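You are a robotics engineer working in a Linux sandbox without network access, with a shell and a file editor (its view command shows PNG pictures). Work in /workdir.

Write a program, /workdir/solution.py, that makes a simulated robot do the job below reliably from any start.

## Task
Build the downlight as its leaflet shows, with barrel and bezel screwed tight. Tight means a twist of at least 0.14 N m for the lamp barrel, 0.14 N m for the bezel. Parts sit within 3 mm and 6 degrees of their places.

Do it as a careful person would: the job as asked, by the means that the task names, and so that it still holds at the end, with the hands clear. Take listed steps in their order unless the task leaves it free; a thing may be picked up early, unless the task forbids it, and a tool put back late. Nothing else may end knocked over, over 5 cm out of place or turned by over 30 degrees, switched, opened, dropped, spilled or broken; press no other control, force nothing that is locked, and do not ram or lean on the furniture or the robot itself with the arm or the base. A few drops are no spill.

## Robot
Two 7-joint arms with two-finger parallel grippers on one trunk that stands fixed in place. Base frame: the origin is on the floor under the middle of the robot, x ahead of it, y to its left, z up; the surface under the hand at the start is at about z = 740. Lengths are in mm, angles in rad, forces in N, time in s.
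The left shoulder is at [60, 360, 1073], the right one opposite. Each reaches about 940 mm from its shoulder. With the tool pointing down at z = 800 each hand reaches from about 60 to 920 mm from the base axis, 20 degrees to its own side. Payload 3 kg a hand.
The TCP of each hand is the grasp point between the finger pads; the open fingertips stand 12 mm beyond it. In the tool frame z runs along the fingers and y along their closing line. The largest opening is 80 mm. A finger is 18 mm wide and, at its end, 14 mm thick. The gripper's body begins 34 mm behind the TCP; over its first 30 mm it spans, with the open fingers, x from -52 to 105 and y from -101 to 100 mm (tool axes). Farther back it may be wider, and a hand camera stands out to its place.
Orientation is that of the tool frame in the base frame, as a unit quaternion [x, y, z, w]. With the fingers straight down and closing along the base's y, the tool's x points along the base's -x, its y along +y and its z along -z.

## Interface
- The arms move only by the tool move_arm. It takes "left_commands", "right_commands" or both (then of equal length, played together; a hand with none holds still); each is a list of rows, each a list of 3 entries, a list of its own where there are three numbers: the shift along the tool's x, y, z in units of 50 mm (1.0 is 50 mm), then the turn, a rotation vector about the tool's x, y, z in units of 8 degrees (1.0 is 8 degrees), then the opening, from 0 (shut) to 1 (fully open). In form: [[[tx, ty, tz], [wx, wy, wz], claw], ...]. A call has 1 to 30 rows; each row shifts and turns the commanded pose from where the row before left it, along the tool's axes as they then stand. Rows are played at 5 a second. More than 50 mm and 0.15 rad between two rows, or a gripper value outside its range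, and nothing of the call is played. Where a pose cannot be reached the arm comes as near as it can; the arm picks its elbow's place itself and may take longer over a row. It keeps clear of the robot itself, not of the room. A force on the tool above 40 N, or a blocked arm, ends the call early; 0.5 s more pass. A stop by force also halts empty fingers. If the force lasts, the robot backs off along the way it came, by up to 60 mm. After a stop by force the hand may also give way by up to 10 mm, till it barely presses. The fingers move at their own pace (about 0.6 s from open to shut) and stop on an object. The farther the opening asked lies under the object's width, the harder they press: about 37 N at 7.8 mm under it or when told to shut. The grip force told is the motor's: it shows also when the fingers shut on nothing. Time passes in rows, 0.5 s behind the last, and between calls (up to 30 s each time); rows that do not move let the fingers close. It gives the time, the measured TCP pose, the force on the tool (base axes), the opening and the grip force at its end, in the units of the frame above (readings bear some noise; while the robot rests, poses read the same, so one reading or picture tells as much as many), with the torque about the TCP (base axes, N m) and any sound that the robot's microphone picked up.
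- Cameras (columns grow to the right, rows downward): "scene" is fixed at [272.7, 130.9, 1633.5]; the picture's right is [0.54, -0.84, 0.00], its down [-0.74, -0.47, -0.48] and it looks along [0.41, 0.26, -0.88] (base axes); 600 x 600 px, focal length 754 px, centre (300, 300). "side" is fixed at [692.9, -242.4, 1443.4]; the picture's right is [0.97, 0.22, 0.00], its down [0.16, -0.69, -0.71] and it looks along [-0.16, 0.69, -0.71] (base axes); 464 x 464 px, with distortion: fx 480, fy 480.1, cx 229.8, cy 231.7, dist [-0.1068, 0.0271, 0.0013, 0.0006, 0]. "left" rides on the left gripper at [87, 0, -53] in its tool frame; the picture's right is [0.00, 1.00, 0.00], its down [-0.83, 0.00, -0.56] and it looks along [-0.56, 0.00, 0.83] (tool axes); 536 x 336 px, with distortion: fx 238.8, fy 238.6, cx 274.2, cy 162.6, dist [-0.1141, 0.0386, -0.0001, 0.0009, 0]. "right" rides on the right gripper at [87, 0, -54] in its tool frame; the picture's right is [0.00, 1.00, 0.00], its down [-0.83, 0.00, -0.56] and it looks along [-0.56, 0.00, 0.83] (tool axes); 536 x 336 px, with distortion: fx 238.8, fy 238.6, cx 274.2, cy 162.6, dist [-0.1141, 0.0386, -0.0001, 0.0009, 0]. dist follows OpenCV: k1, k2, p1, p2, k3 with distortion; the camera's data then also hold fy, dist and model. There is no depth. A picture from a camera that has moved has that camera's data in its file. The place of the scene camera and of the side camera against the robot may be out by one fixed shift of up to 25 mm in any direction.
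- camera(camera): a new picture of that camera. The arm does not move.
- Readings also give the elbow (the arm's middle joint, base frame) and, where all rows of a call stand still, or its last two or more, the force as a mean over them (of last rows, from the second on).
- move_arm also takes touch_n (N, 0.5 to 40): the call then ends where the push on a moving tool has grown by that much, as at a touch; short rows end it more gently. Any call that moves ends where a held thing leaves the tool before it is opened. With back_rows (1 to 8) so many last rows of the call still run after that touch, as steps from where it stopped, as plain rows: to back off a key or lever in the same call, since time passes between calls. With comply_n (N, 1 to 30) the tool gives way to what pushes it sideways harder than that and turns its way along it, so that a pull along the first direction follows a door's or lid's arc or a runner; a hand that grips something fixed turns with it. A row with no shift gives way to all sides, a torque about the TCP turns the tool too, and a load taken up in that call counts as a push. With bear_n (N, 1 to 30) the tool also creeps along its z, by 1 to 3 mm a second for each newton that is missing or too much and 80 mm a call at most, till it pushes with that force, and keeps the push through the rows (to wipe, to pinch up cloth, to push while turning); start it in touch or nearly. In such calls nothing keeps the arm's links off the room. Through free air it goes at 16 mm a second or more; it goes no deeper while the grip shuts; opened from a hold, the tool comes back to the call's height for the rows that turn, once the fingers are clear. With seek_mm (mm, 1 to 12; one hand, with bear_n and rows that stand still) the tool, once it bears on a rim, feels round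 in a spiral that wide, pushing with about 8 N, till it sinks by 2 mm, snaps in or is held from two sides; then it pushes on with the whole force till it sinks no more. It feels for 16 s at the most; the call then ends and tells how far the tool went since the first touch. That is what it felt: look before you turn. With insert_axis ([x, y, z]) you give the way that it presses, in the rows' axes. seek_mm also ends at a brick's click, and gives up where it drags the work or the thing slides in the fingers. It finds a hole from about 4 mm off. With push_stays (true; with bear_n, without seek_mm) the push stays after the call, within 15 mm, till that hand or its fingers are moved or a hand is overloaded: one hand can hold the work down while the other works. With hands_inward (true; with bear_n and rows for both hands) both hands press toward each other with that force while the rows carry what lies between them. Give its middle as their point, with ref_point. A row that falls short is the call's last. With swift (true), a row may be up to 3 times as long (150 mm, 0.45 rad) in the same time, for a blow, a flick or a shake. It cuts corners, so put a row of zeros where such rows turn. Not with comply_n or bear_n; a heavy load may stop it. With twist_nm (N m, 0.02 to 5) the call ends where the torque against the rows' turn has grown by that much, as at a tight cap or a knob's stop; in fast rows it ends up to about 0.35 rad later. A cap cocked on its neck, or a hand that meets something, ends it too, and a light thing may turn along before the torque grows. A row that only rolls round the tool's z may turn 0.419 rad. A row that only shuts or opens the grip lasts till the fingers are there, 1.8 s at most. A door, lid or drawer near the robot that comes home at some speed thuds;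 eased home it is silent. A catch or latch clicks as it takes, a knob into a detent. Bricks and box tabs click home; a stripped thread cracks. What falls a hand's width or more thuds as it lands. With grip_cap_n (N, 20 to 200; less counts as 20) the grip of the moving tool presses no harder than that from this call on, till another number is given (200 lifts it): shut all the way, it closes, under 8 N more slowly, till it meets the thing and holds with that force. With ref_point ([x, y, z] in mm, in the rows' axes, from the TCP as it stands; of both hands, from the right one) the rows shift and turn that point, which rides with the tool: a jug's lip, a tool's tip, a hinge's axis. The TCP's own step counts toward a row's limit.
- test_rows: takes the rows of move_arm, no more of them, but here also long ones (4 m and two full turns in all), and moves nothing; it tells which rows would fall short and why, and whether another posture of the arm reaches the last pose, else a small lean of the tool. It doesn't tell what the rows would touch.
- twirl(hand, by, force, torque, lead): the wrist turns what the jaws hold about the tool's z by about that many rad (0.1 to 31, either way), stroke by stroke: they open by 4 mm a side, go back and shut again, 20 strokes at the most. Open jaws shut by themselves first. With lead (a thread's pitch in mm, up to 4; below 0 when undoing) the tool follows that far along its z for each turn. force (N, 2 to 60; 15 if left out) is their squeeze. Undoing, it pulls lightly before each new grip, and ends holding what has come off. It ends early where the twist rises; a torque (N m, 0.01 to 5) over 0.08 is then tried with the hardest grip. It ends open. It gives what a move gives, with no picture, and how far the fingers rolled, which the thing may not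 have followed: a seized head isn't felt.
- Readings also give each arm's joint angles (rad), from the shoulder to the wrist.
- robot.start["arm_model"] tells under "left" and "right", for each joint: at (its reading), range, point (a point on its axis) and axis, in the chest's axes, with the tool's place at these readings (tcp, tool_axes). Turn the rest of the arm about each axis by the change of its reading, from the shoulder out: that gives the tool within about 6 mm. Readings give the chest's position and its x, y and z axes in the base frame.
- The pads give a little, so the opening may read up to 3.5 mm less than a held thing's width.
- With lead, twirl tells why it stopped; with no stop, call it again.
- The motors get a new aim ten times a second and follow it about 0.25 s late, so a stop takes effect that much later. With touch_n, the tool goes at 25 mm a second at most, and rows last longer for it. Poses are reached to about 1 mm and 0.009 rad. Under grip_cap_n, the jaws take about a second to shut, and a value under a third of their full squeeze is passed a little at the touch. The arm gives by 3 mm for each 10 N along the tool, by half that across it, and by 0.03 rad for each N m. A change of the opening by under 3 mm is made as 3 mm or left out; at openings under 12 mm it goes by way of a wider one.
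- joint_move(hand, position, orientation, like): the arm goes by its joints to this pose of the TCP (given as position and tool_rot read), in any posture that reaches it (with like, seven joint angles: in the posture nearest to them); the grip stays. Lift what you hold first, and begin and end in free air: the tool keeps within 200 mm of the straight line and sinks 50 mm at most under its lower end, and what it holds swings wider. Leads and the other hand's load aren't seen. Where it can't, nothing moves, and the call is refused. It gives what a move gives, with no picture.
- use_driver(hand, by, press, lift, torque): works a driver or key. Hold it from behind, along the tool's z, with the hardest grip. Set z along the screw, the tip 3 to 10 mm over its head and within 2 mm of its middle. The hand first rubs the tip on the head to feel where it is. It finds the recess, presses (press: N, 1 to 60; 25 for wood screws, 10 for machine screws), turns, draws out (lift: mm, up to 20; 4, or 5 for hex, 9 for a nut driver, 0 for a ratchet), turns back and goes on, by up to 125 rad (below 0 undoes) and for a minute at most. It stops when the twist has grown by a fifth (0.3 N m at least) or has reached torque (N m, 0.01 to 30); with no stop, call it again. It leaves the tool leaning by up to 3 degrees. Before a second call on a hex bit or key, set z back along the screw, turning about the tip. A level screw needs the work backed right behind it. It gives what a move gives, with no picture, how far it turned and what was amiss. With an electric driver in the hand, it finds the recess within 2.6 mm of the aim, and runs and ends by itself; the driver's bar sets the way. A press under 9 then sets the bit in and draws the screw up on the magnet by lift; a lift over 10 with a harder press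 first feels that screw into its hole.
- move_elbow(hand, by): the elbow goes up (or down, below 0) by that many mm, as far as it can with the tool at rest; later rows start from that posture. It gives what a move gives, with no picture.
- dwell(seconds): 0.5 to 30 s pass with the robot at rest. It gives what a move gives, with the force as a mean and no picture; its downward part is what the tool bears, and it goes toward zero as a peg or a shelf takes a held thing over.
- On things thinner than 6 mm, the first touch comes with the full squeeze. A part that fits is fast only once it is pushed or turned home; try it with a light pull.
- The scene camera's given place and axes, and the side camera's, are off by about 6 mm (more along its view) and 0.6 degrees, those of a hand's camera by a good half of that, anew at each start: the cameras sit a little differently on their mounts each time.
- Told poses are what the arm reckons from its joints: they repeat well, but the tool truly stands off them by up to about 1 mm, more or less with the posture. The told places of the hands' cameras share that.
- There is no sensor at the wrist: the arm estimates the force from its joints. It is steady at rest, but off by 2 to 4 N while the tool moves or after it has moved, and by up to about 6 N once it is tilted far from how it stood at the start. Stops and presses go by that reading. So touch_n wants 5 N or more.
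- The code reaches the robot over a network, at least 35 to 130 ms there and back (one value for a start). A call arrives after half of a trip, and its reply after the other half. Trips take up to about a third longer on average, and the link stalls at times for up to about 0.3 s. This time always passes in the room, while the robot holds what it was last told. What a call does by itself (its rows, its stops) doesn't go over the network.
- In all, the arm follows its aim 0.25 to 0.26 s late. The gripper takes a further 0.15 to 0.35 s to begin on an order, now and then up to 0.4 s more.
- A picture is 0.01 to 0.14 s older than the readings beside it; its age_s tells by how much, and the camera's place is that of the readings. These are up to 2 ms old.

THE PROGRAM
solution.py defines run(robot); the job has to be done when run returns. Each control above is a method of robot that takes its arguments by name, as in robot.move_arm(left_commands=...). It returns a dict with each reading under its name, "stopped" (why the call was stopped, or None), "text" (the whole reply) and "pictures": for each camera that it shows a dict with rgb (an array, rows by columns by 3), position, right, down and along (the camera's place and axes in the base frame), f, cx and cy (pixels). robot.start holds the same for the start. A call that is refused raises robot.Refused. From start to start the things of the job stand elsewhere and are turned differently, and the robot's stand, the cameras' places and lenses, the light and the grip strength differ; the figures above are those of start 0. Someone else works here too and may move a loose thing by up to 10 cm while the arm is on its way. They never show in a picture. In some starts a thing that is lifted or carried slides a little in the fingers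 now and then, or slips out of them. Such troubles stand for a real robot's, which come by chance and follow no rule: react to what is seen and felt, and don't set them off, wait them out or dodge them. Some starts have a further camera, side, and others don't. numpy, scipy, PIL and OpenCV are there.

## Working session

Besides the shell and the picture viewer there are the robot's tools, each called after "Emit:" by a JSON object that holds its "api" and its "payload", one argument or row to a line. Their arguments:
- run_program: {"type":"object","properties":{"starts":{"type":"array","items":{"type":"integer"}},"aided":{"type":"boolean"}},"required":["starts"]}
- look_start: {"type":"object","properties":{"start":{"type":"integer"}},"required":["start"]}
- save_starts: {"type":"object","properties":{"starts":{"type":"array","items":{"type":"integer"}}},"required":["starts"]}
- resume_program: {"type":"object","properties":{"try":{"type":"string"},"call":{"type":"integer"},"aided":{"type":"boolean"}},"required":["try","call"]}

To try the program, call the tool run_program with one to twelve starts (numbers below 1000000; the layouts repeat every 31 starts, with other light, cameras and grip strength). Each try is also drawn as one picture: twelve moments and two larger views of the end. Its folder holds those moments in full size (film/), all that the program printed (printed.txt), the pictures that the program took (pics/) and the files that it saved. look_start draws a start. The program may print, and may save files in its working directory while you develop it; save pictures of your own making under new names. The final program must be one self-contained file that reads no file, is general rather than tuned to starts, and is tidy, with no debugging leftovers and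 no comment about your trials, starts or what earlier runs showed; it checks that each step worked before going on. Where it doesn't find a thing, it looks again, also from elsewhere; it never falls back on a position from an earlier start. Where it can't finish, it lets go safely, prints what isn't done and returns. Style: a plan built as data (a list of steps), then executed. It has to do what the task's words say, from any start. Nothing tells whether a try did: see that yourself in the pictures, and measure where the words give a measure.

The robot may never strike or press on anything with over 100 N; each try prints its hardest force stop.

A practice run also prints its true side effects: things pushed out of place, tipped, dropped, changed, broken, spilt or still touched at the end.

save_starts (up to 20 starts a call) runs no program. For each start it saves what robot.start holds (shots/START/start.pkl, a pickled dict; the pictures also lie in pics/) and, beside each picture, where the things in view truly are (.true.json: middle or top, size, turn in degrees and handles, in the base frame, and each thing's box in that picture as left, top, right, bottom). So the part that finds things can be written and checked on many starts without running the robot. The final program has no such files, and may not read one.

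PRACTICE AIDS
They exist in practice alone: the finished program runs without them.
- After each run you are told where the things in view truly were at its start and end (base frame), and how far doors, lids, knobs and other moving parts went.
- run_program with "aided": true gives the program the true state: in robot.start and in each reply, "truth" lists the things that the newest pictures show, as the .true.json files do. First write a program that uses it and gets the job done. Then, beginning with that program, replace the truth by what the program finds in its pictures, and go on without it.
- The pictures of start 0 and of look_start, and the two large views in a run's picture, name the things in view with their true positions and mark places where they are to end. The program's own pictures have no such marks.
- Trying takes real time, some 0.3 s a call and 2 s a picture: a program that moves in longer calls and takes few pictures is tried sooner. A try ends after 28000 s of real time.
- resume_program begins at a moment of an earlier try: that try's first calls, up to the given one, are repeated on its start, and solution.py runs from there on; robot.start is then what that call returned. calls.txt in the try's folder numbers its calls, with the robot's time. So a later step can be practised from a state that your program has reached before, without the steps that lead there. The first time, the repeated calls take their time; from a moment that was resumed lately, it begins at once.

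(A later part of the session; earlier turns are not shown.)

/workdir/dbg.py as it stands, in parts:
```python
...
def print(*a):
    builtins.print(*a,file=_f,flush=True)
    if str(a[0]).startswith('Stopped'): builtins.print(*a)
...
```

View /workdir/runs/066_start160/film.png

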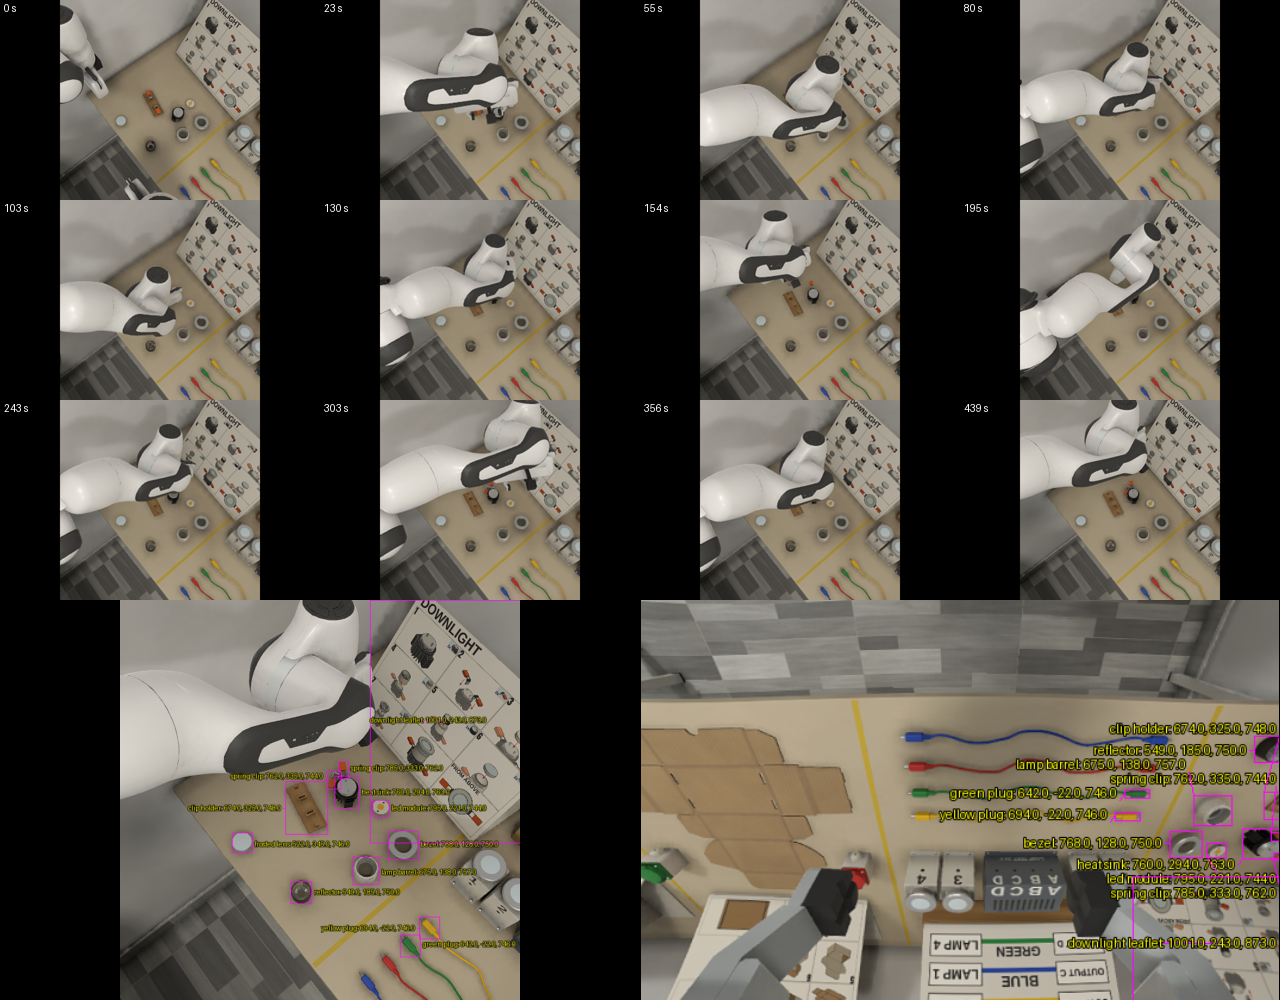

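```bash
cd /workdir; ls runs/066_start160 runs/066_start160/pics | head -100; sed -n 150,330p runs/066_start160/calls.txt | cut -c1-150
```

```text
runs/066_start160:
calls.txt
film
film.png
pics
printed.txt
solution.py

runs/066_start160/pics:
000_left.json
000_left.png
000_right.json
000_right.png
000_scene.json
000_scene.png
000_side.json
000_side.png
005_left.json
005_left.png
007_left.json
007_left.png
010_left.json
010_left.png
018_left.json
018_left.png
022_left.json
022_left.png
026_left.json
026_left.png
029_left.json
029_left.png
031_left.json
031_left.png
034_left.json
034_left.png
037_left.json
037_left.png
040_left.json
040_left.png
042_left.json
042_left.png
047_left.json
047_left.png
049_left.json
049_left.png
055_left.json
055_left.png
084_left.json
084_left.png
086_left.json
086_left.png
091_left.json
091_left.png
093_left.json
093_left.png
106_left.json
106_left.png
109_left.json
109_left.png
136_left.json
136_left.png
138_left.json
138_left.png
142_left.json
142_left.png
145_left.json
145_left.png
158_left.json
158_left.png
165_left.json
165_left.png
169_left.json
169_left.png
173_left.json
173_left.png
176_left.json
176_left.png
179_left.json
179_left.png
182_left.json
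182_left.png
199_left.json
199_left.png
206_left.json
206_left.png
209_left.json
209_left.png
214_left.json
214_left.png
216_left.json
216_left.png
220_left.json
220_left.png
223_left.json
223_left.png
229_left.json
229_left.png
236_left.json
236_left.png
239_left.json
150 184.9 s joint_move
151 185.0 s camera
152 186.9 s joint_move
153 188.7 s joint_move
154 188.8 s camera
155 190.6 s joint_move
156 192.4 s joint_move
157 192.5 s camera
158 193.7 s move_arm
159 195.4 s joint_move
160 196.2 s move_arm
161 199.9 s move_arm
162 201.1 s move_arm
163 202.7 s move_arm
164 203.8 s move_arm
165 205.4 s move_arm
166 207.6 s joint_move
167 208.3 s move_arm
168 209.9 s move_arm
169 211.9 s joint_move
170 213.5 s joint_move
171 215.2 s joint_move
172 215.2 s camera
173 217.5 s joint_move
174 219.2 s joint_move
175 220.9 s joint_move
176 222.6 s joint_move
177 224.8 s joint_move
178 224.8 s camera
179 226.5 s joint_move
180 227.8 s joint_move
181 227.8 s camera
182 229.4 s joint_move
183 230.9 s joint_move
184 232.4 s joint_move
185 232.4 s camera
186 237.9 s joint_move
187 237.9 s camera
188 239.6 s joint_move
189 241.4 s joint_move
190 243.0 s joint_move
191 243.2 s camera
192 245.1 s joint_move
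193 245.1 s camera
194 248.0 s move_arm
195 248.8 s move_arm
196 250.8 s joint_move
197 252.5 s joint_move
198 254.4 s joint_move
199 254.4 s camera
200 256.7 s joint_move
201 258.4 s joint_move
202 260.1 s joint_move
203 261.7 s joint_move
204 263.9 s joint_move
205 264.0 s camera
206 265.7 s joint_move
207 267.1 s joint_move
208 267.2 s camera
209 268.7 s joint_move
210 270.2 s joint_move
211 271.7 s joint_move
212 271.7 s camera
213 277.2 s joint_move
214 277.2 s camera
215 279.0 s joint_move
216 280.7 s joint_move
217 282.4 s joint_move
218 282.4 s camera
219 284.3 s joint_move
220 284.4 s camera
221 287.3 s move_arm
222 288.1 s move_arm
223 290.1 s joint_move
224 291.8 s joint_move
225 293.6 s joint_move
226 293.6 s camera
227 295.9 s joint_move
228 297.6 s joint_move
229 299.2 s joint_move
230 300.9 s joint_move
231 303.1 s joint_move
232 303.1 s camera
233 304.8 s joint_move
234 306.2 s joint_move
235 306.2 s camera
236 307.7 s joint_move
237 309.2 s joint_move
238 310.7 s joint_move
239 310.7 s camera
240 316.1 s joint_move
241 316.2 s camera
242 317.8 s joint_move
243 319.5 s joint_move
244 319.6 s camera
245 321.4 s joint_move
246 323.2 s joint_move
247 323.3 s camera
248 325.8 s move_arm
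249 326.5 s move_arm
250 328.5 s joint_move
251 330.3 s joint_move
252 332.0 s joint_move
253 332.1 s camera
254 334.4 s joint_move
255 336.0 s joint_move
256 337.7 s joint_move
257 339.4 s joint_move
258 341.6 s joint_move
259 341.6 s camera
260 343.3 s joint_move
261 344.6 s joint_move
262 344.6 s camera
263 346.2 s joint_move
264 347.7 s joint_move
265 349.1 s joint_move
266 349.2 s camera
267 353.9 s joint_move
268 353.9 s camera
269 355.7 s joint_move
270 357.4 s joint_move
271 359.1 s joint_move
272 359.1 s camera
273 361.0 s joint_move
274 361.1 s camera
275 363.5 s move_arm
276 364.2 s move_arm
277 366.2 s joint_move
278 368.0 s joint_move
279 369.7 s joint_move
280 369.8 s camera
281 372.0 s joint_move
282 373.7 s joint_move
283 375.4 s joint_move
284 377.1 s joint_move
285 379.2 s joint_move
286 379.3 s camera
287 381.0 s joint_move
288 382.3 s joint_move
289 382.4 s camera
290 383.9 s joint_move
291 385.4 s joint_move
292 386.8 s joint_move
293 386.9 s camera
294 391.4 s joint_move
295 391.5 s camera
296 393.1 s joint_move
297 394.8 s joint_move
298 394.9 s camera
299 396.7 s joint_move
300 398.5 s joint_move
301 398.6 s camera
302 401.1 s move_arm
303 401.8 s move_arm
304 403.8 s joint_move
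305 405.5 s joint_move
306 407.3 s joint_move
307 407.3 s camera
308 409.6 s joint_move
309 411.3 s joint_move
310 412.9 s joint_move
311 414.6 s joint_move
312 416.8 s joint_move
313 416.9 s camera
314 418.5 s joint_move
315 419.9 s joint_move
316 419.9 s camera
317 421.4 s joint_move
318 423.0 s joint_move
319 424.4 s joint_move
320 424.4 s camera
321 429.1 s joint_move
322 429.1 s camera
323 430.8 s joint_move
324 432.5 s joint_move
325 432.6 s camera
326 434.4 s joint_move
327 436.2 s joint_move
328 436.2 s camera
329 439.2 s move_arm
```

```bash
cd /workdir && ls runs/066_start160/pics/*left.png | xargs -n1 basename | tr '\n' ' '; sed -n 125,150p runs/066_start160/calls.txt; python3 - <<'E'
import cv2,glob,numpy as np
fs=sorted(glob.glob('runs/066_start160/pics/*left.png'))
sel=fs[-3:]+[f for f in fs if 160<int(f.split('/')[-1][:3])<200][:3]
print(sel)
ims=[cv2.imread(f) for f in sel]
cv2.imwrite('v160.png',np.vstack([np.hstack(ims[:3]),np.hstack(ims[3:6])]))
E
```

```text
000_left.png 005_left.png 007_left.png 010_left.png 018_left.png 022_left.png 026_left.png 029_left.png 031_left.png 034_left.png 037_left.png 040_left.png 042_left.png 047_left.png 049_left.png 055_left.png 084_left.png 086_left.png 091_left.png 093_left.png 106_left.png 109_left.png 136_left.png 138_left.png 142_left.png 145_left.png 158_left.png 165_left.png 169_left.png 173_left.png 176_left.png 179_left.png 182_left.png 199_left.png 206_left.png 209_left.png 214_left.png 216_left.png 220_left.png 223_left.png 229_left.png 236_left.png 239_left.png 244_left.png 246_left.png 250_left.png 252_left.png 259_left.png 266_left.png 269_left.png 273_left.png 275_left.png 279_left.png 282_left.png 288_left.png 295_left.png 298_left.png 302_left.png 304_left.png 309_left.png 311_left.png 317_left.png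 324_left.png 327_left.png 331_left.png 333_left.png 336_left.png 340_left.png 346_left.png 352_left.png 356_left.png 360_left.png 362_left.png 365_left.png 368_left.png 125 146.5 s move_arm
126 148.6 s move_arm
127 149.8 s move_arm
128 150.9 s move_arm
129 152.1 s move_arm
130 153.6 s move_arm
131 155.4 s joint_move
132 156.2 s move_arm
133 157.7 s move_arm
134 159.6 s joint_move
135 161.2 s joint_move
136 161.2 s camera
137 163.5 s joint_move
138 165.2 s joint_move
139 166.8 s joint_move
140 168.6 s joint_move
141 170.8 s joint_move
142 170.8 s camera
143 172.5 s joint_move
144 173.8 s joint_move
145 173.9 s camera
146 175.4 s joint_move
147 176.9 s joint_move
148 178.5 s joint_move
149 178.6 s camera
150 184.9 s joint_move
['runs/066_start160/pics/362_left.png', 'runs/066_start160/pics/365_left.png', 'runs/066_start160/pics/368_left.png', 'runs/066_start160/pics/165_left.png', 'runs/066_start160/pics/169_left.png', 'runs/066_start160/pics/173_left.png']
```

View /workdir/v160.png

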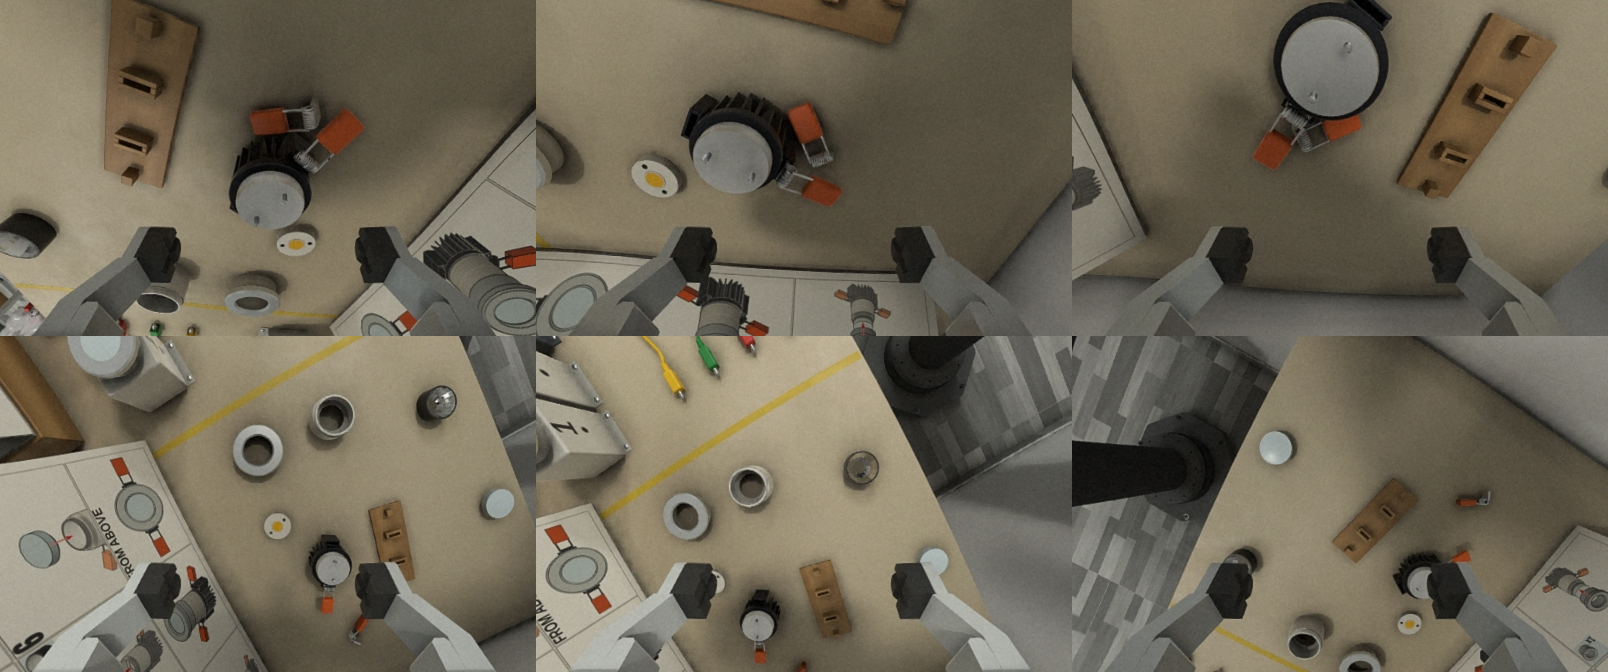

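```bash
cd /workdir && cat src/d_room.py; cat mkexp.py
```

```text
# ---------------------------------------------------------------- keeping clear of the room

LEAFLET_LEAN, LEAFLET_MARGIN = np.radians(36), 8
SWIVELS = (-1.3, -0.9, -0.5, -0.1, 0.3)        # angles of the third joint, which set the elbow's place
SWIVEL_PER_TURN = 0.0036                       # how the arm shifts that joint for each degree that the hand turns
HOP = np.array([150, 150, 150, 60, 30, 0.6])   # the most that a pose changes in one move by the joints


def is_bare(tones):
    """Whether these tones, counted from the table's, are those of the table in light or in shade."""
    light, warm, green = tones.transpose(2, 0, 1)
    return (np.hypot(warm, 1.5 * green) < 0.06) & (light > -1)


def carve(views, points, table, grain=5):
    """Which points of a grid some view shows the bare table through, and which are seen but hide it in all views.

    What is narrower than grain steps of the grid is passed over."""
    bare, shown = np.zeros((2, *points.shape[:2]), bool)
    for view in views:
        tones, seen = view.at(points)
        bare |= seen & is_bare(cv2.GaussianBlur(tones - table, (0, 0), 0.8))
        shown |= seen
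    bare = ndimage.binary_closing(ndimage.binary_opening(bare), np.ones((grain, grain)))
    return bare, shown & ~bare


def posts(point, yaw, steps, radius, height):
    """A row of posts, these steps from a point along yaw."""
    return np.array([(*(point + step * heading(yaw))[:2], radius, height) for step in steps])


class Room:
    """What the arm must keep clear of. Things are posts: x, y, radius, height."""

    def __init__(self, wall):
        self.wall, self.front, self.back = wall, 0.0, 830.0
        self.planes = np.array([[0.0, -1.0, 0.0, wall]])
        self.posts = {}

    def chart(self, views, table):
        """Reads the room off where the views show the table to be bare."""
        points = grid((600, 300), 520, 4, 0)
        self.chart_bounds(views, points, table)
        self.chart_things(views, points, table)

    def chart_bounds(self, views, points, table):
        """Finds the wall, the leaflet and the table's front edge."""
        labels, _ = ndimage.label(carve(views, points, table)[0])
        bare = labels == np.bincount(labels[labels > 0]).argmax()
        x, y = points[..., 0], points[..., 1]
        self.wall = np.percentile(np.where(bare, y, 0).max(1)[np.abs(x[:, 0] - 580) < 120], 70)
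        lanes = np.abs(y[0] - self.wall + 285) < 155
        self.front = np.median(np.where(bare, x, np.inf).min(0)[lanes])
        slant, offset = siegelslopes(np.where(bare, x, 0).max(0)[lanes], y[0, lanes])
        self.back = offset + slant * (self.wall - 285)
        leaflet = np.r_[np.array([-1, slant]) / np.hypot(1, slant) * np.cos(LEAFLET_LEAN), np.sin(LEAFLET_LEAN)]
        self.planes = np.array([[0, -1, 0, self.wall], [*leaflet, -leaflet @ [offset, 0, TABLE] - LEAFLET_MARGIN]])

    def chart_things(self, views, points, table):
        """Finds what is not part of the job: tall clutter, low litter and the tape across the table."""
        def note(name, feet, radius, height):
            self.posts[name] = np.c_[feet[:, :2], np.tile([radius, height], (len(feet), 1))]

        x, y = points[..., 0], points[..., 1]
        beside_leaflet = (y < self.wall - 515) & (x < self.back + 20)
        region = (self.on_table(points) | beside_leaflet) & (y > self.wall - 680) & (x > self.front + 40)
        parts = [name for name in self.posts if name not in ("clutter", "litter", "tape")]
        region &= self.gap(points.reshape(-1, 3), parts).reshape(x.shape) > 8
        low, high = (ndimage.binary_opening(region & carve(views, points + height * UP, table)[1], np.ones((8, 8)))
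                     for height in (0, 70))
        clutter = ndimage.binary_propagation(low, mask=low | high)
        note("clutter", points[::3, ::3][clutter[::3, ::3]], 11, 100)
        hidden = carve(views, points, table, 1)[1]
        tape = ndimage.binary_dilation(ndimage.binary_opening(hidden, np.ones((60, 1))))
        note("tape", points[region & tape][::4], 3, -50)
        litter = region & hidden & ~tape & ~ndimage.binary_dilation(clutter, iterations=4)
        note("litter", points[ndimage.binary_opening(litter, np.ones((3, 3)))][::3], 14, 13)

    def on_table(self, points):
        """Which points are over the table, between its front edge, the wall and the leaflet."""
        feet = points * [1, 1, 0] + TABLE * UP
        return ((feet @ self.planes[:, :3].T + self.planes[:, 3]).min(-1) > 10) & (points[..., 0] > self.front)

    def area(self, span, pitch, height):
        """A grid over the middle of the table."""
        return grid((self.back - 230, self.wall - 290), span, pitch, height)

    def gap(self, points, names):
        """How far the points are from the things named, as seen from above."""
        things = np.concatenate([np.zeros((0, 4)), *(self.posts[name] for name in names)])
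        return (apart(points[:, None], things) - things[:, 2]).min(1, initial=1000)

    def margin(self, points):
        """How far the points are from being too near the bounds or the clutter for the hand to work there."""
        wall, leaflet = ((points * [1, 1, 0] + TABLE * UP) @ self.planes[:, :3].T + self.planes[:, 3]).T
        distance = apart(points, SHOULDER)
        return np.min([wall - 145, leaflet - 80, points[:, 0] - self.front - 60, distance - 340, 720 - distance,
                       self.gap(points, ["clutter"]) - 85], 0)

    def clearance(self, centres, radii, spared=()):
        """The least gap between each set of spheres and the room.

        The fingers may touch the table and what is spared. Litter may be flat, so it never closes the gap."""
        gap = (centres @ self.planes[:, :3].T + self.planes[:, 3]).min(-1) - radii
        underside, bulky = centres[..., 2] - radii - TABLE, np.arange(len(radii)) < len(LINKS) + len(BODY)
        gap = np.where(bulky, np.minimum(gap, underside), gap)
        for name, thing in self.posts.items():
            low = (underside < 150) & (bulky | (name not in spared))
            if len(thing) and low.any():
                points, ranks = centres[low], np.arange(1, 6)[:len(thing)]
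                nearest = thing[KDTree(thing[:, :2]).query(points[:, :2], ranks)[1]]
                side, above = apart(points[:, None], nearest) - nearest[..., 2], points[:, 2:] - TABLE - nearest[..., 3]
                distance = np.hypot(side.clip(0), above.clip(0)) + np.maximum(side, above).clip(None, 0)
                distance = distance.min(-1) - np.broadcast_to(radii, low.shape)[low]
                gap[low] = np.minimum(gap[low], distance.clip(-9) + 12 if name == "litter" else distance)
        return gap.min(-1)


class Pilot:
    """Chooses postures and ways that keep the whole arm clear. A pose is x, y, z, yaw, pitch, swivel."""

    def __init__(self, hand):
        self.hand, self.arm = hand, Kinematics(hand.robot.start)
        centres, radii = self.arm.spheres(hand.joints[None], 80)
        self.room = Room(max(530, (centres[0, :, 1] + radii).max() + 5))

    def check(self, poses, opening, spared=()):
        """The joint angles and the clearance at each pose. One that is out of reach has none."""
        joints, reached = self.arm.solve(poses[:, :3], *poses[:, 3:].T)
        return joints, np.where(reached, self.room.clearance(*self.arm.spheres(joints, opening), spared), -100)

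    def postures(self, stations, yaws, pitches, opening, spared=(), near=0, sweep=(0,), swing=()):
        """Each yaw, pitch and swivel that is clear at all of stations(yaw, pitch), the best first.

        sweep lists the clockwise turns that the hand is to make from there, swing the pitches that it is to take."""
        options = np.array(list(product(yaws, pitches, SWIVELS)), float).reshape(-1, 3)
        if not len(options):
            return options
        poses = np.array([[*station, yaw - turn, pitch, swivel + turn * SWIVEL_PER_TURN]
                          for yaw, first, swivel in options for pitch in (first, *swing)
                          for station in stations(yaw, pitch) for turn in sweep])
        joints, gap = self.check(poses, opening, spared)
        wrist_straight = bool(swing) & (joints[:, 5] < 0.2)
        gap = np.where(wrist_straight, 0, gap).reshape(len(options), -1).min(1)
        order = np.argsort(np.abs(options - [near, 0, -0.5]) @ [0.02, 0.4, 4] - gap.clip(None, 25))
        return options[order][gap[order] > 2]

    def best(self, *wishes, **more):
        postures = self.postures(*wishes, **more)
        if not len(postures):
            raise Failed("there is no room for the hand")
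        return postures[0]

    def travel(self, position, posture, spared=()):
        """Goes to a pose in short hops: straight if that is clear, else by way of the middle of the table."""
        hand, room = self.hand, self.room
        here = np.r_[hand.position, hand.yaw, hand.pitch, hand.joints[2]]
        goals = np.array([np.r_[position, posture[:2], swivel] for swivel in (posture[2], *SWIVELS)])
        goal = goals[np.argmax(self.check(goals, hand.opening, spared)[1] > 0)]
        enough = min(15, self.check(np.array([here, goal]), hand.opening, spared)[1].min() - 1)
        middle = [room.back - 220, room.wall - 260, TABLE + 210]
        best = -np.inf
        for swivel in (None, -0.5, 0.0, 0.4, -0.9):
            via = [] if swivel is None else [np.r_[middle, end[3], 0, swivel] for end in (here, goal)]
            legs = zip([here, *via], [*via, goal])
            poses = np.concatenate([np.linspace(a, b, 3 * int((np.abs(b - a) / HOP).max()) + 4)[1:] for a, b in legs])
            joints, gaps = self.check(poses, hand.opening, spared)
            if gaps.min() > best:
                best, way = gaps.min(), zip(poses[2::3], joints[2::3])
            if best > max(enough, 2):
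                break
        if best < 15: print("   travel gap", round(best, 1), swivel, goal)  #DBG
        if best < 0: print("   NO WAY", here, goal, self.check(np.array([here, goal]), hand.opening, spared), gaps)  #DBG
        if best < 0:
            raise Lost("there is no clear way for the arm")
        for pose, joints in way:
            hand.hop(pose, joints)


"""mkexp.py RUN part  -> exp_res.py: resume template with the state embedded; BODY appended from argv[3]"""
import sys,pickle
st=pickle.load(open(f'runs/{sys.argv[1]}/state_{sys.argv[2]}.pkl','rb'))
print('call',st['call'])
open('exp_res.py','w').write(f'''

STATE = {st!r}


def restore(robot, ring):
    robot.start.update(STATE["start"])
    b = Builder(robot)
    b.hand.opening = b.hand.width
    b.hand.yaw += 360 * round((STATE["yaw"] - b.hand.yaw) / 360)
    b.eye.mount[:] = STATE["mount"]
    b.eye.shift, b.eye.table = np.array(STATE["shift"]), np.array(STATE["table"], np.float32)
    b.room.wall, b.room.back, b.room.front = STATE["room"][:3]
    b.room.planes = np.array(STATE["room"][3])
    b.room.posts = {{k: np.array(v).reshape(-1, 4) for k, v in STATE["posts"].items()}}
    b.lamp, b.creep = Place(np.array(STATE["lamp"][0]), STATE["lamp"][1]), np.array(STATE["creep"])
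    b.places = {{p: Place(np.array(STATE["places"][p.name])) for p in ROUND if p.name in STATE["places"]}}
    b.to_fit, b.filled, b.calibrated = list(b.places), [0, 180], True
    b.crown = LENS_FIT.crown if ring is BEZEL else LED_FIT.crown
    b.offered = LENS if ring is BEZEL else LED
    b.mark()
    return b

'''+open(sys.argv[3]).read())
```

```bash
cd /workdir && cat src/c_hand.py; sed -n 1,200p src/a_head.py; ls shots | head -3; ls t7*.py
```

```text
@dataclass
class Hold:
    """How a part sits in the hand."""
    part: Part
    width: float
    corners: np.ndarray         # round it, in the tool frame
    twist: float = 0            # its yaw less that of the hand
    pitch: float = 0            # the hand's pitch at which it is level
    offset: np.ndarray = None   # its foot from the TCP at that pitch: forward, sideways, up
    view: "View" = None         # taken as it was gripped
    face: np.ndarray = None     # a grid over its top at that time


class Hand:
    """The left hand. Rows are relative, so it keeps track of the pose that it was last told."""

    def __init__(self, robot):
        self.robot = robot
        self.opening, self.yaw = 80.0, 0.0
        self.hold = None
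        self.read(robot.start)
        self.resync()

    def read(self, reply):
        self.position = np.array(reply["left_position"], float)
        self.tool = Rotation.from_quat(reply["left_tool_rot"]).as_matrix()
        self.joints = np.array(reply["left_joint angles"], float)
        self.force = np.array(reply["left_contact_force"], float)
        self.torque = reply["left_ft_torque"][2]
        self.width = reply["left_gripper_width"]

    def went_through(self, reply):
        """Takes in the reply to a move and tells whether it ran to its end."""
        self.read(reply)
        if reply["stopped"]:
            self.resync()
        if self.hold and (self.width < self.hold.width - 4 or "left the tool" in str(reply["stopped"])):
            name, self.hold = self.hold.part.name, None
            raise Lost(f"the {name} slips out of the fingers")
        return not reply["stopped"]

    def resync(self):
        """Takes the measured pose for the told one."""
        self.aim, self.axes = self.position.copy(), self.tool.copy()
        self.yaw += wrap(np.degrees(np.arctan2(-self.tool[0, 1], self.tool[1, 1])) - self.yaw)
        self.pitch = np.degrees(np.arctan2(self.tool[:, 2] @ heading(self.yaw), -self.tool[2, 2]))

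    def rows(self, position, yaw, step):
        """The rows, none longer than step, that lead on to this position and yaw."""
        turn = Rotation.from_matrix(self.axes.T @ attitude(yaw, self.pitch)).as_rotvec()
        count = int(max(np.linalg.norm(position - self.aim) / step, np.linalg.norm(turn) / 0.145)) + 1
        rows = []
        for left in range(count, 0, -1):
            shift = np.round(self.axes.T @ (position - self.aim) / left, 1)
            self.aim = self.aim + self.axes @ shift
            self.axes = self.axes @ Rotation.from_rotvec(turn / count).as_matrix()
            rows.append([(shift / 50).tolist(), (np.degrees(turn) / count / 8).tolist(), self.opening / 80])
        self.yaw = yaw
        return rows

    def glide(self, *positions, yaw=None, step=25.0, **options):
        """Goes in straight lines through the positions. Returns False if it was stopped."""
        rows = [row for position in positions for row in self.rows(position, self.yaw if yaw is None else yaw, step)]
        for first in range(0, len(rows), 30):
            if not self.went_through(self.robot.move_arm(left_commands=rows[first:first + 30], **options)):
                return False
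        return True

    def jaws(self, opening):
        self.opening = float(np.clip(opening, 0, 80))
        self.went_through(self.robot.move_arm(left_commands=[[[0, 0, 0], [0, 0, 0], self.opening / 80]]))

    def hop(self, pose, joints):
        """Goes by the joints to a pose: x, y, z, yaw, pitch."""
        reply = self.robot.joint_move(hand="left", position=pose[:3].tolist(), like=joints.tolist(),
                                      orientation=Rotation.from_matrix(attitude(*pose[3:5])).as_quat().tolist())
        if not self.went_through(reply):
            raise Failed(f"the arm was stopped on its way ({reply['stopped']})")
        self.resync()
        self.yaw, self.pitch = pose[3:5]

    def park_other(self):
        """Takes the right hand out of the way."""
        start = self.robot.start
        way = np.array([450.0, -330.0, 1100.0]) - start["right_position"]
        shift = Rotation.from_quat(start["right_tool_rot"]).inv().apply(way) / 12 / 50
        self.robot.move_arm(right_commands=[[shift.tolist(), [0, 0, 0], 1.0]] * 12)


"""Builds the downlight with the left arm, guided by the camera on its hand.

The steps are listed in PLAN at the end. Lengths are in mm, in the base frame unless said otherwise. Yaw, pitch, tilt
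and roll are in degrees, joint angles in rad."""
from contextlib import suppress
from dataclasses import dataclass, replace
from itertools import combinations, product

import cv2
import numpy as np
from scipy import ndimage
from scipy.optimize import least_squares, minimize
from scipy.spatial import KDTree
from scipy.spatial.transform import Rotation
from scipy.stats import siegelslopes

TABLE = 740.0
UP = np.array([0.0, 0.0, 1.0])
YAWS = np.arange(-180, 181, 15)
TIP = 13.0   # the fingertips beyond the TCP
# The hand's camera in the tool frame: its place, and its right, down and along as columns.
CAMERA = np.array([87.0, 0.0, -53.0])
CAMERA_AXES = np.array([[0.0, -0.83, -0.56], [1.0, 0.0, 0.0], [0.0, -0.56, 0.83]])


class Failed(Exception):
    """A step cannot be finished."""


class Lost(Exception):
    """Something is not where it was thought to be: the table has to be looked over again."""


def heading(yaw):
    """The level unit vector that points to yaw (degrees)."""
    return np.array([np.cos(np.radians(yaw)), np.sin(np.radians(yaw)), 0.0])


def attitude(yaw, pitch=0.0):
    """Tool axes for fingers down and the camera facing yaw; pitch swings the fingers that way."""
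    return Rotation.from_euler("ZY", [yaw, -pitch], degrees=True).as_matrix() @ np.diag([-1.0, 1.0, -1.0])


SPOKES = np.array([heading(angle) for angle in range(0, 360, 6)])


def bearing(vector):
    return np.degrees(np.arctan2(vector[1], vector[0]))


def apart(one, other):
    """The distance between points as seen from above."""
    return np.linalg.norm(np.asarray(one)[..., :2] - np.asarray(other)[..., :2], axis=-1)


def at_height(point, height):
    return np.array([point[0], point[1], TABLE + height])


def wrap(angle, period=360.0):
    return (angle + period / 2) % period - period / 2


def both_ways(yaw):
    """The yaws of the hand that lie along a line."""
    return wrap(yaw, 180) + np.array([-180, 0, 180])


def turned(points, yaw):
    cos, sin, _ = heading(yaw)
    return points @ np.array([[cos, sin, 0], [-sin, cos, 0], [0, 0, 1]])


def drum(radius, *heights):
    """Points round an upright cylinder at these heights."""
    return np.concatenate([radius * SPOKES + height * UP for height in heights])


def block(xs, ys, zs):
    return np.array([(x, y, z) for x in xs for y in ys for z in zs], float)


def grid(centre, span, pitch, height):
    """A level square of points, span to each side of the centre and this high above the table."""
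    steps = np.arange(-span, span + pitch / 2, pitch)
    x, y = np.meshgrid(centre[0] + steps, centre[1] + steps, indexing="ij")
    return np.dstack([x, y, np.full_like(x, TABLE + height)])


# ---------------------------------------------------------------- the parts


@dataclass(frozen=True, eq=False)
class Edge:
    """The outline of convex solids, given from the centre of a part's top."""
    solids: tuple
    contrast: int = 0             # 1 where it is lighter outside, -1 where darker, 0 for either
    cover: np.ndarray = None      # a solid that hides some of it
    slack: tuple = (9, 9, 9, 4)   # how freely a fit may shift it (mm), turn it (degrees) and widen it (pixels)


@dataclass(frozen=True, eq=False)
class Part:
    """A part as it stands on the table. Heights count from its foot."""
    name: str
    radius: float
    top: float
    edge: Edge = None
    rims: tuple = ()    # radii of the edges on its top
    rings: tuple = ()   # bands of its top: radii, and the ranges of lightness and of warmth against the table
    foot: tuple = ()    # if its foot looks much like its top: a radius where the foot has an edge, and one where not
    axis: Edge = None   # an outline that tells its axis better than its top does


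ANY = (-9, 9)
SINK = Part("heat sink", 33, 40, Edge((drum(20, 0, -7.5),), -1), (20,),
            (((0, 16), (0.05, 0.9), (-0.32, -0.08)), ((22, 26), (-9, -0.33), ANY)))
LED = Part("LED module", 17, 7.5, Edge((drum(17, 0),)), (17, 6.5),
           (((0, 4), ANY, (0.25, 9)), ((10, 15), (0, 0.6), (-0.25, 0))))
BARREL = Part("barrel", 24, 34, Edge((drum(20.2, 0),), 1), (20.5, 22.5),
              (((0, 16), (-9, -0.55), ANY), ((21, 23), (-0.2, 0.3), (-0.2, -0.07)),
               ((25, 28), (-0.5, 0), (-0.08, 0.3))), (23.8, 22.2))
REFLECTOR = Part("reflector", 20, 20, Edge((drum(20, 0, -20),), 1), (20,),
                 (((4, 14), (-0.65, -0.1), (-0.25, 0.3)), ((18, 22), (-0.9, -0.38), ANY)))
LENS = Part("lens", 20, 12, Edge((drum(19.7, 0),)), (20,),
            (((0, 16), (0.05, 0.5), (-0.4, -0.26)), ((22, 26), (-0.35, 0.1), (-0.1, 0.3))), (17.3, 15))
BEZEL = Part("bezel", 30, 21, Edge((drum(17, -1.7),), 1), (17, 30),
             (((0, 13), (-9, -0.5), ANY), ((20, 27), (0, 0.8), (-0.3, -0.1))))
CLIPS = (Part("first clip", 13, 20), Part("second clip", 13, 20))
ROUND = (LED, LENS, SINK, BEZEL, BARREL, REFLECTOR)
# The heat sink's two pockets, with x along the line through them.
POCKETS = Edge(tuple(block((20 * side, 32 * side), (-9, 9), (-16, -40)) for side in (-1, 1)), 1,
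               np.r_[drum(25, -8, -40), drum(20, 0)], (0.03, 0.03, 30, 1))
# A clip is reckoned from the middle of its orange paddle, with x to the paddle's tip and the leg pointing down.
PADDLE = block((-10.2, 10.2), (-7, 7), (-2.7, 2.7))
STEEL = np.r_[block(range(-24, -12, 2), (-6.2, 6.2), [0]), block([-27], (-6.5, 0, 6.5), range(-14, 0, 2))]
CLIP_LENGTH, CLIP_MIDDLE = 39.0, -9.3
PADDLE_REACH, PADDLE_HEIGHT = 55.4, 28.0   # of a clip in the heat sink


@dataclass(frozen=True)
class Lie:
    """A way in which a part comes to rest: the height that a clip's paddle seems to be at, the tilt and the roll."""
    height: float
    tilt: float = 0
    roll: float = 0


LEVEL = Lie(20)
CLIP_LIES = (LEVEL, Lie(7.7, 16), Lie(10.5, 0, 90), Lie(10.5, 0, -90), Lie(5, 0, 180))
ON_ITS_SIDE, UPSIDE_DOWN = Lie(0, 0, 90), Lie(0, 0, 180)


0
1
10
t7.py
t70.py
t71.py
t72.py
t73.py
t74.py
```

```bash
cd /workdir && cat src/f_find.py | sed -n 1,56p; sed -n 92,400p src/f_find.py; cat src/b_arm.py
```

```text
def likeness(view, part, points, table):
    """How well the part's top fits round each point of a level grid: near 1 where it stands, NaN where unseen."""
    pitch = points[1, 0, 0] - points[0, 0, 0]
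    tones, seen = view.at(points)
    steps = np.arange(-int(34 / pitch), int(34 / pitch) + 1) * pitch
    x, y = np.meshgrid(steps, steps, indexing="ij")
    radius, angle = np.hypot(x, y), np.arctan2(y, x)

    def mean(image, weight, sign=1.0):
        return cv2.filter2D(image, -1, (sign * weight / weight.sum()).astype(np.float32))

    down, across = (cv2.Sobel(tones, -1, *way) / (8 * pitch) for way in ((0, 1), (1, 0)))
    energy = (down ** 2 + across ** 2).sum(-1) + 0.02 ** 2
    rims = sum(np.exp(-(radius - rim) ** 2 / 2) for rim in part.rims)
    score = (mean(seen * (down ** 2 - across ** 2).sum(-1) / energy, rims, np.cos(2 * angle))
             + mean(seen * 2 * (down * across).sum(-1) / energy, rims, np.sin(2 * angle)))
    if part.rings and seen.any():
        light = np.where(seen, tones[..., 0], np.median(tones[seen, 0]))
        light -= cv2.medianBlur((light * 45).astype(np.uint8), int(50 / pitch) * 2 + 1) / np.float32(45)
        for (inner, outer), *limits in part.rings:
            ring = (radius >= inner) & (radius <= outer)
            for image, (low, high), weight in zip((light, tones[..., 1] - table[1]), limits, (2, 5)):
                value = mean(image, ring)
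                score -= weight * np.abs(value - value.clip(low, high))
    slope = apart(points, view.place) / (view.place[2] - points[..., 2])
    return np.where((mean(seen.astype(np.float32), rims) > 0.9) & (slope < 1.2), score, np.nan)


def silhouette(view, corners):
    """Points along the outline of a convex solid, and which way is outward there in the picture."""
    pixels = view.project(corners)
    first = cv2.convexHull(pixels.astype(np.float32), returnPoints=False)[:, 0]
    second = np.roll(first, -1)
    side = pixels[second] - pixels[first]
    length = np.linalg.norm(side, axis=1)
    along = np.arange(0.5, length.sum(), 1.5)
    k = np.searchsorted(length.cumsum(), along)
    back = (length.cumsum()[k] - along) / length[k]
    points = corners[second[k]] + back[:, None] * (corners[first[k]] - corners[second[k]])
    return points, side[k, ::-1] * [1, -1] / length[k, None]


def steepest(view, edge, pixels, outward, reach):
    """Where the picture changes most across an outline, and how much (0 where no edge is seen)."""
    steps = np.arange(-reach - 0.5, reach + 0.6, 0.25)
    line = pixels[:, None] + steps[:, None] * outward[:, None]
    colour = view.sample(view.rgb, line, cv2.INTER_CUBIC)
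    change = 4 * ndimage.gaussian_filter1d(colour, 2, axis=1, order=1)[:, 2:-2]
    rise = edge.contrast * change.mean(-1) if edge.contrast else np.sqrt((change ** 2).mean(-1))
    peak = rise.argmax(1).clip(1, rise.shape[1] - 2)
    before, best, after = (rise[np.arange(len(peak)), peak + k] for k in (-1, 0, 1))
    offset = steps[peak + 2] + (0.125 * (before - after) / np.minimum(before - 2 * best + after, -1e-6)).clip(-1, 1)
    good = (best > 2.5) & (best >= np.maximum(before, after)) & (view.sample(view.clear, line).min(1) > 0.99)
    return pixels + offset[:, None] * outward, best * good


                for view, pixel in sightings]
        return np.r_[np.ravel(seen), 0.25 * shifts[:, 2], prior]

    first = np.r_[np.zeros(tops.size), [] if mount is None else mount]
    fit = least_squares(misses, first, loss="soft_l1", f_scale=0.4)
    misses(fit.x)
    return tops + fit.x[:tops.size].reshape(-1, 3)


def paddles(view, points, table):
    """The orange paddles that are wholly seen on a level grid, each as the points that it covers."""
    tones, seen = view.at(points)
    _, warm, green = (tones - table).transpose(2, 0, 1)
    labels, count = ndimage.label(seen & (warm / 2 - green > 0.42) & (warm / 2 + green > 0.1))
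    cut = labels[ndimage.binary_dilation(~seen, iterations=2, border_value=1)]
    cell = (points[1, 0, 0] - points[0, 0, 0]) ** 2
    patches = [points[labels == label] for label in range(1, count + 1) if label not in cut]
    return [patch for patch in patches if 100 < len(patch) * cell < 650]


def overlap(one, other):
    """How far the hulls of two sets of pixels are the same, from 0 to 1."""
    one, other = (cv2.convexHull(pixels.astype(np.float32)) for pixels in (one, other))
    return 2 * cv2.intersectConvexConvex(one, other)[0] / (cv2.contourArea(one) + cv2.contourArea(other))


def clip_pose(views, paddle, table):
    """The yaw and the lie that best explain the outline of a clip's paddle and the grey of its steel."""
    poses = list(product(range(-180, 180, 3), CLIP_LIES))
    axes = Rotation.from_euler("ZYX", [(yaw, lie.tilt, lie.roll) for yaw, lie in poses], degrees=True).as_matrix()
    corners, steel = (paddle + np.einsum("nij,kj->nki", axes, shape) for shape in (PADDLE, STEEL))
    score = -len(views) / 20 * np.abs([paddle[2] - TABLE - lie.height for _, lie in poses])
    for view in views:
        for patch in paddles(view, grid(paddle, 22, 0.5, paddle[2] - TABLE), table):
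            outline = cv2.convexHull(view.project(patch).astype(np.float32))
            score += [3 * overlap(outline, pixels) for pixels in view.project(corners)]
        tones, seen = view.at(steel)
        light, warm, _ = (tones - table).transpose(2, 0, 1)
        score += (seen * (light > -1) * (-warm / 0.15).clip(0, 1)).mean(1)
    print("   lies", paddle, score.reshape(-1, 5).max(0) / len(views), poses[score.argmax()])  #DBG
    return poses[score.argmax()]


def drum_pose(views, part, guess, table):
    """The place, the yaw and the lie in which a round part that is not upright best covers what hides the table."""
    weights = [view.clear * (2 * ndimage.binary_fill_holes(~is_bare(view.tones - table)) - 1) for view in views]

    def misfit(values, corners):
        total = 0
        for view, weight in zip(views, weights):
            pixels = view.project(at_height(values, 0) + turned(corners, 5 * values[2])).round().astype(np.int32)
            total -= (weight * cv2.fillConvexPoly(np.zeros(weight.shape, np.uint8), cv2.convexHull(pixels), 1)).sum()
        return total

    shapes = {UPSIDE_DOWN: drum(part.radius, 0, part.top),
              ON_ITS_SIDE: drum(part.radius, -part.top / 2, part.top / 2)[:, ::-1] + part.radius * UP}
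    fits = []
    for lie, yaw in product(shapes, range(0, 180, 30)):
        simplex = np.r_[guess[:2], yaw / 5] + 5 * np.eye(4, 3)
        options = {"initial_simplex": simplex, "xatol": 0.5, "fatol": 20}
        fits.append((minimize(misfit, simplex[0], (shapes[lie],), "Nelder-Mead", options=options), lie))
    best, lie = min(fits, key=lambda fit: fit[0].fun)
    return at_height(best.x, part.top), 5 * best.x[2], lie


def sharpness(views, top, radius):
    """How much the pictures change across a circle round a part's top."""
    ring = top + np.multiply.outer([radius - 0.25, radius + 0.25], SPOKES)
    return np.mean([np.median(np.linalg.norm(np.subtract(*view.at(ring)[0]), axis=-1)) for view in views])


def clip_yaw(views, paddle, table):
    """Which way the paddle of a clip in its brown holder points: away from the holder."""
    yaws = np.arange(-180, 180, 1.0)
    plate = block(np.arange(-102, 9, 3), np.arange(-21, 22, 3), [0])
    points = at_height(paddle, 5) + np.array([turned(plate, yaw) for yaw in yaws])
    score = np.zeros(len(yaws))
    for view in views:
        tones, seen = view.at(points)
        score += (seen * ((tones[..., 1] - table[1]).clip(0.1, 0.3) - 0.15)).sum(1)
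    return yaws[ndimage.gaussian_filter1d(score, 2, mode="wrap").argmax()]


def holes_yaw(view, top):
    """The line through the LED module's two dark holes."""
    angles = np.arange(0, 360, 2)
    tones, _ = view.at(top + np.multiply.outer([11, 12, 13], [heading(angle) for angle in angles]))
    light = tones[..., 0].mean(0)
    dark = (np.median(light) - light - 0.08).clip(0)
    return np.angle((dark ** 2 * np.exp(2j * np.radians(angles))).sum(), deg=True) / 2


def pockets_yaw(views, top, guesses):
    """The line through the heat sink's two pockets."""
    yaws, shares = np.array([sight(view, POCKETS, top, guess)[1:] for view in views for guess in guesses]).T
    votes = (np.abs(wrap(yaws[:, None] - yaws, 180)) < 2) * shares ** 6 + 1e-12
    best = votes.sum(1).argmax()
    return yaws[best] + np.average(wrap(yaws - yaws[best], 180), weights=votes[best])


def edge_pattern(tones):
    """The directions of the edges in a patch, whatever their strength and sign."""
    down, across = (cv2.Sobel(tones, -1, *way) / 8 for way in ((0, 1), (1, 0)))
    energy = (down ** 2 + across ** 2).sum(-1) + 0.015 ** 2
    pattern = np.array([(down ** 2 - across ** 2).sum(-1), 2 * (down * across).sum(-1)]) / energy
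    return pattern - pattern.mean((1, 2), keepdims=True)


def slide(before, now, face):
    """How far a held part has slid down between two pictures. face is a grid over its top in the first one."""
    first = edge_pattern(before.sample(before.tones, before.project(face)))
    drops = np.arange(-2, 14, 0.2)
    score = np.array([(first * edge_pattern(now.sample(now.tones, before.project(face - drop * UP)))).sum()
                      for drop in drops])
    score *= 1 - drops / 80   # of two drops that fit about as well, the lesser is likelier
    print("    slide", round(drops[score.argmax()], 1), round(score.max() / (first ** 2).sum(), 2), round(score[abs(drops - drops[score.argmax()]) > 1.5].max() / score.max(), 2))  #DBG
    return drops[score.argmax()]


# ---------------------------------------------------------------- the arm and the hand

SHOULDER = np.array([60.0, 360.0])
# Spheres round the links of the upright left arm: joint, x, y, z from the shoulder, radius.
LINKS = np.array([
    (1, 0, -70, 0, 65), (1, 0, 0, 130, 62), (2, 0, 0, 200, 58), (2, 40, -30, 280, 62), (2, 82, -58, 316, 64),
    (3, 82, 58, 316, 64), (3, 40, 30, 360, 62), (3, 0, 0, 410, 58), (4, 0, 0, 470, 58), (4, 0, -30, 520, 52),
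    (4, 0, -70, 580, 35), (4, 0, -80, 640, 40), (4, 0, -72, 700, 62), (4, 0, -20, 700, 55), (5, 0, 12, 700, 54),
    (5, -88, 0, 700, 52), (5, -88, 0, 655, 50), (6, -88, 0, 770, 46)], float)
# Spheres round the gripper's body and camera: x, y, z in the tool frame, radius.
BODY = np.array(
    [(x, y, -43, 9) for x in (-12, 12) for y in np.linspace(-93, 93, 9)]
    + [(x, y, -100, 10) for x in (-20, 20) for y in (-92, 92)]
    + [(-42, y, z, 10) for y in (-8, 8) for z in (-53, -72)]
    + [(x, y, z, 8) for x in (85, 105) for y in (-8, 8) for z in (-54, -76)] + [(55, 0, -66, 18)], float)
# Spheres round one finger, with y counted from its pad.
FINGER = np.array([(x, y, z, 4) for x in (-5, 5) for y, z in ((4, 9), (10, 9), (12, -2), (18, -14), (23, -26))], float)


class Kinematics:
    """The left arm's model. Its methods take many postures at once."""

    def __init__(self, start):
        model = start["arm_model"]["left"]
        chest, axes = np.array(start["chest position"]), np.array(start["chest axes"])
        self.at, self.range = np.array(model["at"]), np.array(model["range"])
        self.point = chest + np.array(model["point"]) @ axes
        self.axis = np.array(model["axis"]) @ axes
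        self.axis /= np.linalg.norm(self.axis, axis=1, keepdims=True)
        self.tcp, self.tool = chest + np.array(model["tcp"]) @ axes, (np.array(model["tool_axes"]) @ axes).T
        self.shoulder = self.point[0]
        self.link = LINKS[:, 0].astype(int)
        turn, shift = self.frames(np.zeros((1, 7)))
        self.centres = np.einsum("kji,kj->ki", turn[0, self.link], self.shoulder + LINKS[:, 1:4] - shift[0, self.link])

    def frames(self, q):
        """How each link is turned and shifted from where the model has it."""
        turn, shift = np.tile(np.eye(3), (len(q), 1, 1)), np.zeros((len(q), 3))
        turns, shifts = [], []
        for i in range(7):
            step = Rotation.from_rotvec(np.outer(q[:, i] - self.at[i], self.axis[i])).as_matrix()
            shift = shift + np.einsum("nij,nj->ni", turn, self.point[i] - step @ self.point[i])
            turn = turn @ step
            turns.append(turn)
            shifts.append(shift)
        return np.stack(turns, 1), np.stack(shifts, 1)

    def solve(self, position, yaw, pitch, swivel):
        """Joint angles for these poses with the third joint at swivel, and which of them are reached.

        Yaws a full turn apart count as different postures of the wrist."""
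        position = np.atleast_2d(position)
        yaw, pitch, swivel, _ = np.broadcast_arrays(yaw, pitch, swivel, position[:, 0])
        want = Rotation.from_euler("ZY", np.c_[yaw, -pitch], degrees=True).as_matrix() @ attitude(0)
        away = position - self.shoulder
        azimuth = np.arctan2(away[:, 1], away[:, 0])
        q = np.tile([0.0, 0.5, 0.0, 2.0, 0.0, 0.7, 0.0], (len(yaw), 1))
        q[:, 0], q[:, 2], q[:, 4] = -azimuth - 0.9 * swivel, swivel, -0.6 * swivel
        q[:, 6] = np.radians(yaw) - azimuth + 0.6 * swivel
        free = [0, 1, 3, 4, 5, 6]
        for _ in range(25):
            turn, shift = self.frames(q)
            tcp = turn[:, 6] @ self.tcp + shift[:, 6]
            twist = Rotation.from_matrix(want @ (turn[:, 6] @ self.tool).transpose(0, 2, 1)).as_rotvec()
            error = np.c_[(position - tcp) / 300, twist]
            if np.abs(error).max() < 1e-4:
                break
            axis = np.einsum("nkij,kj->nki", turn, self.axis)
            lever = tcp[:, None] - np.einsum("nkij,kj->nki", turn, self.point) - shift
            rate = np.concatenate([np.cross(axis, lever) / 300, axis], 2)[:, free]
            step = np.linalg.solve(rate @ rate.transpose(0, 2, 1) + 1e-4 * np.eye(6), rate @ error[..., None])[..., 0]
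            q[:, free] += step * np.minimum(1, 0.4 / np.abs(step).max(1, keepdims=True).clip(1e-9))
            q = np.clip(q, self.range[:, 0] + 0.08, self.range[:, 1] - 0.08)
        return q, np.abs(error).max(1) < 1e-3

    def spheres(self, q, opening):
        """Centres and radii of the spheres round the links, the gripper's body and the fingers."""
        turn, shift = self.frames(q)
        links = np.einsum("nkij,kj->nki", turn[:, self.link], self.centres) + shift[:, self.link]
        finger = FINGER + [0, opening / 2, 0, 0]
        hand = np.r_[BODY, finger, finger * [1, -1, 1, 1]]
        placed = np.einsum("nij,kj->nki", turn[:, 6], self.tcp + hand[:, :3] @ self.tool.T) + shift[:, 6, None]
        return np.concatenate([links, placed], 1), np.r_[LINKS[:, 4], hand[:, 3]]
```

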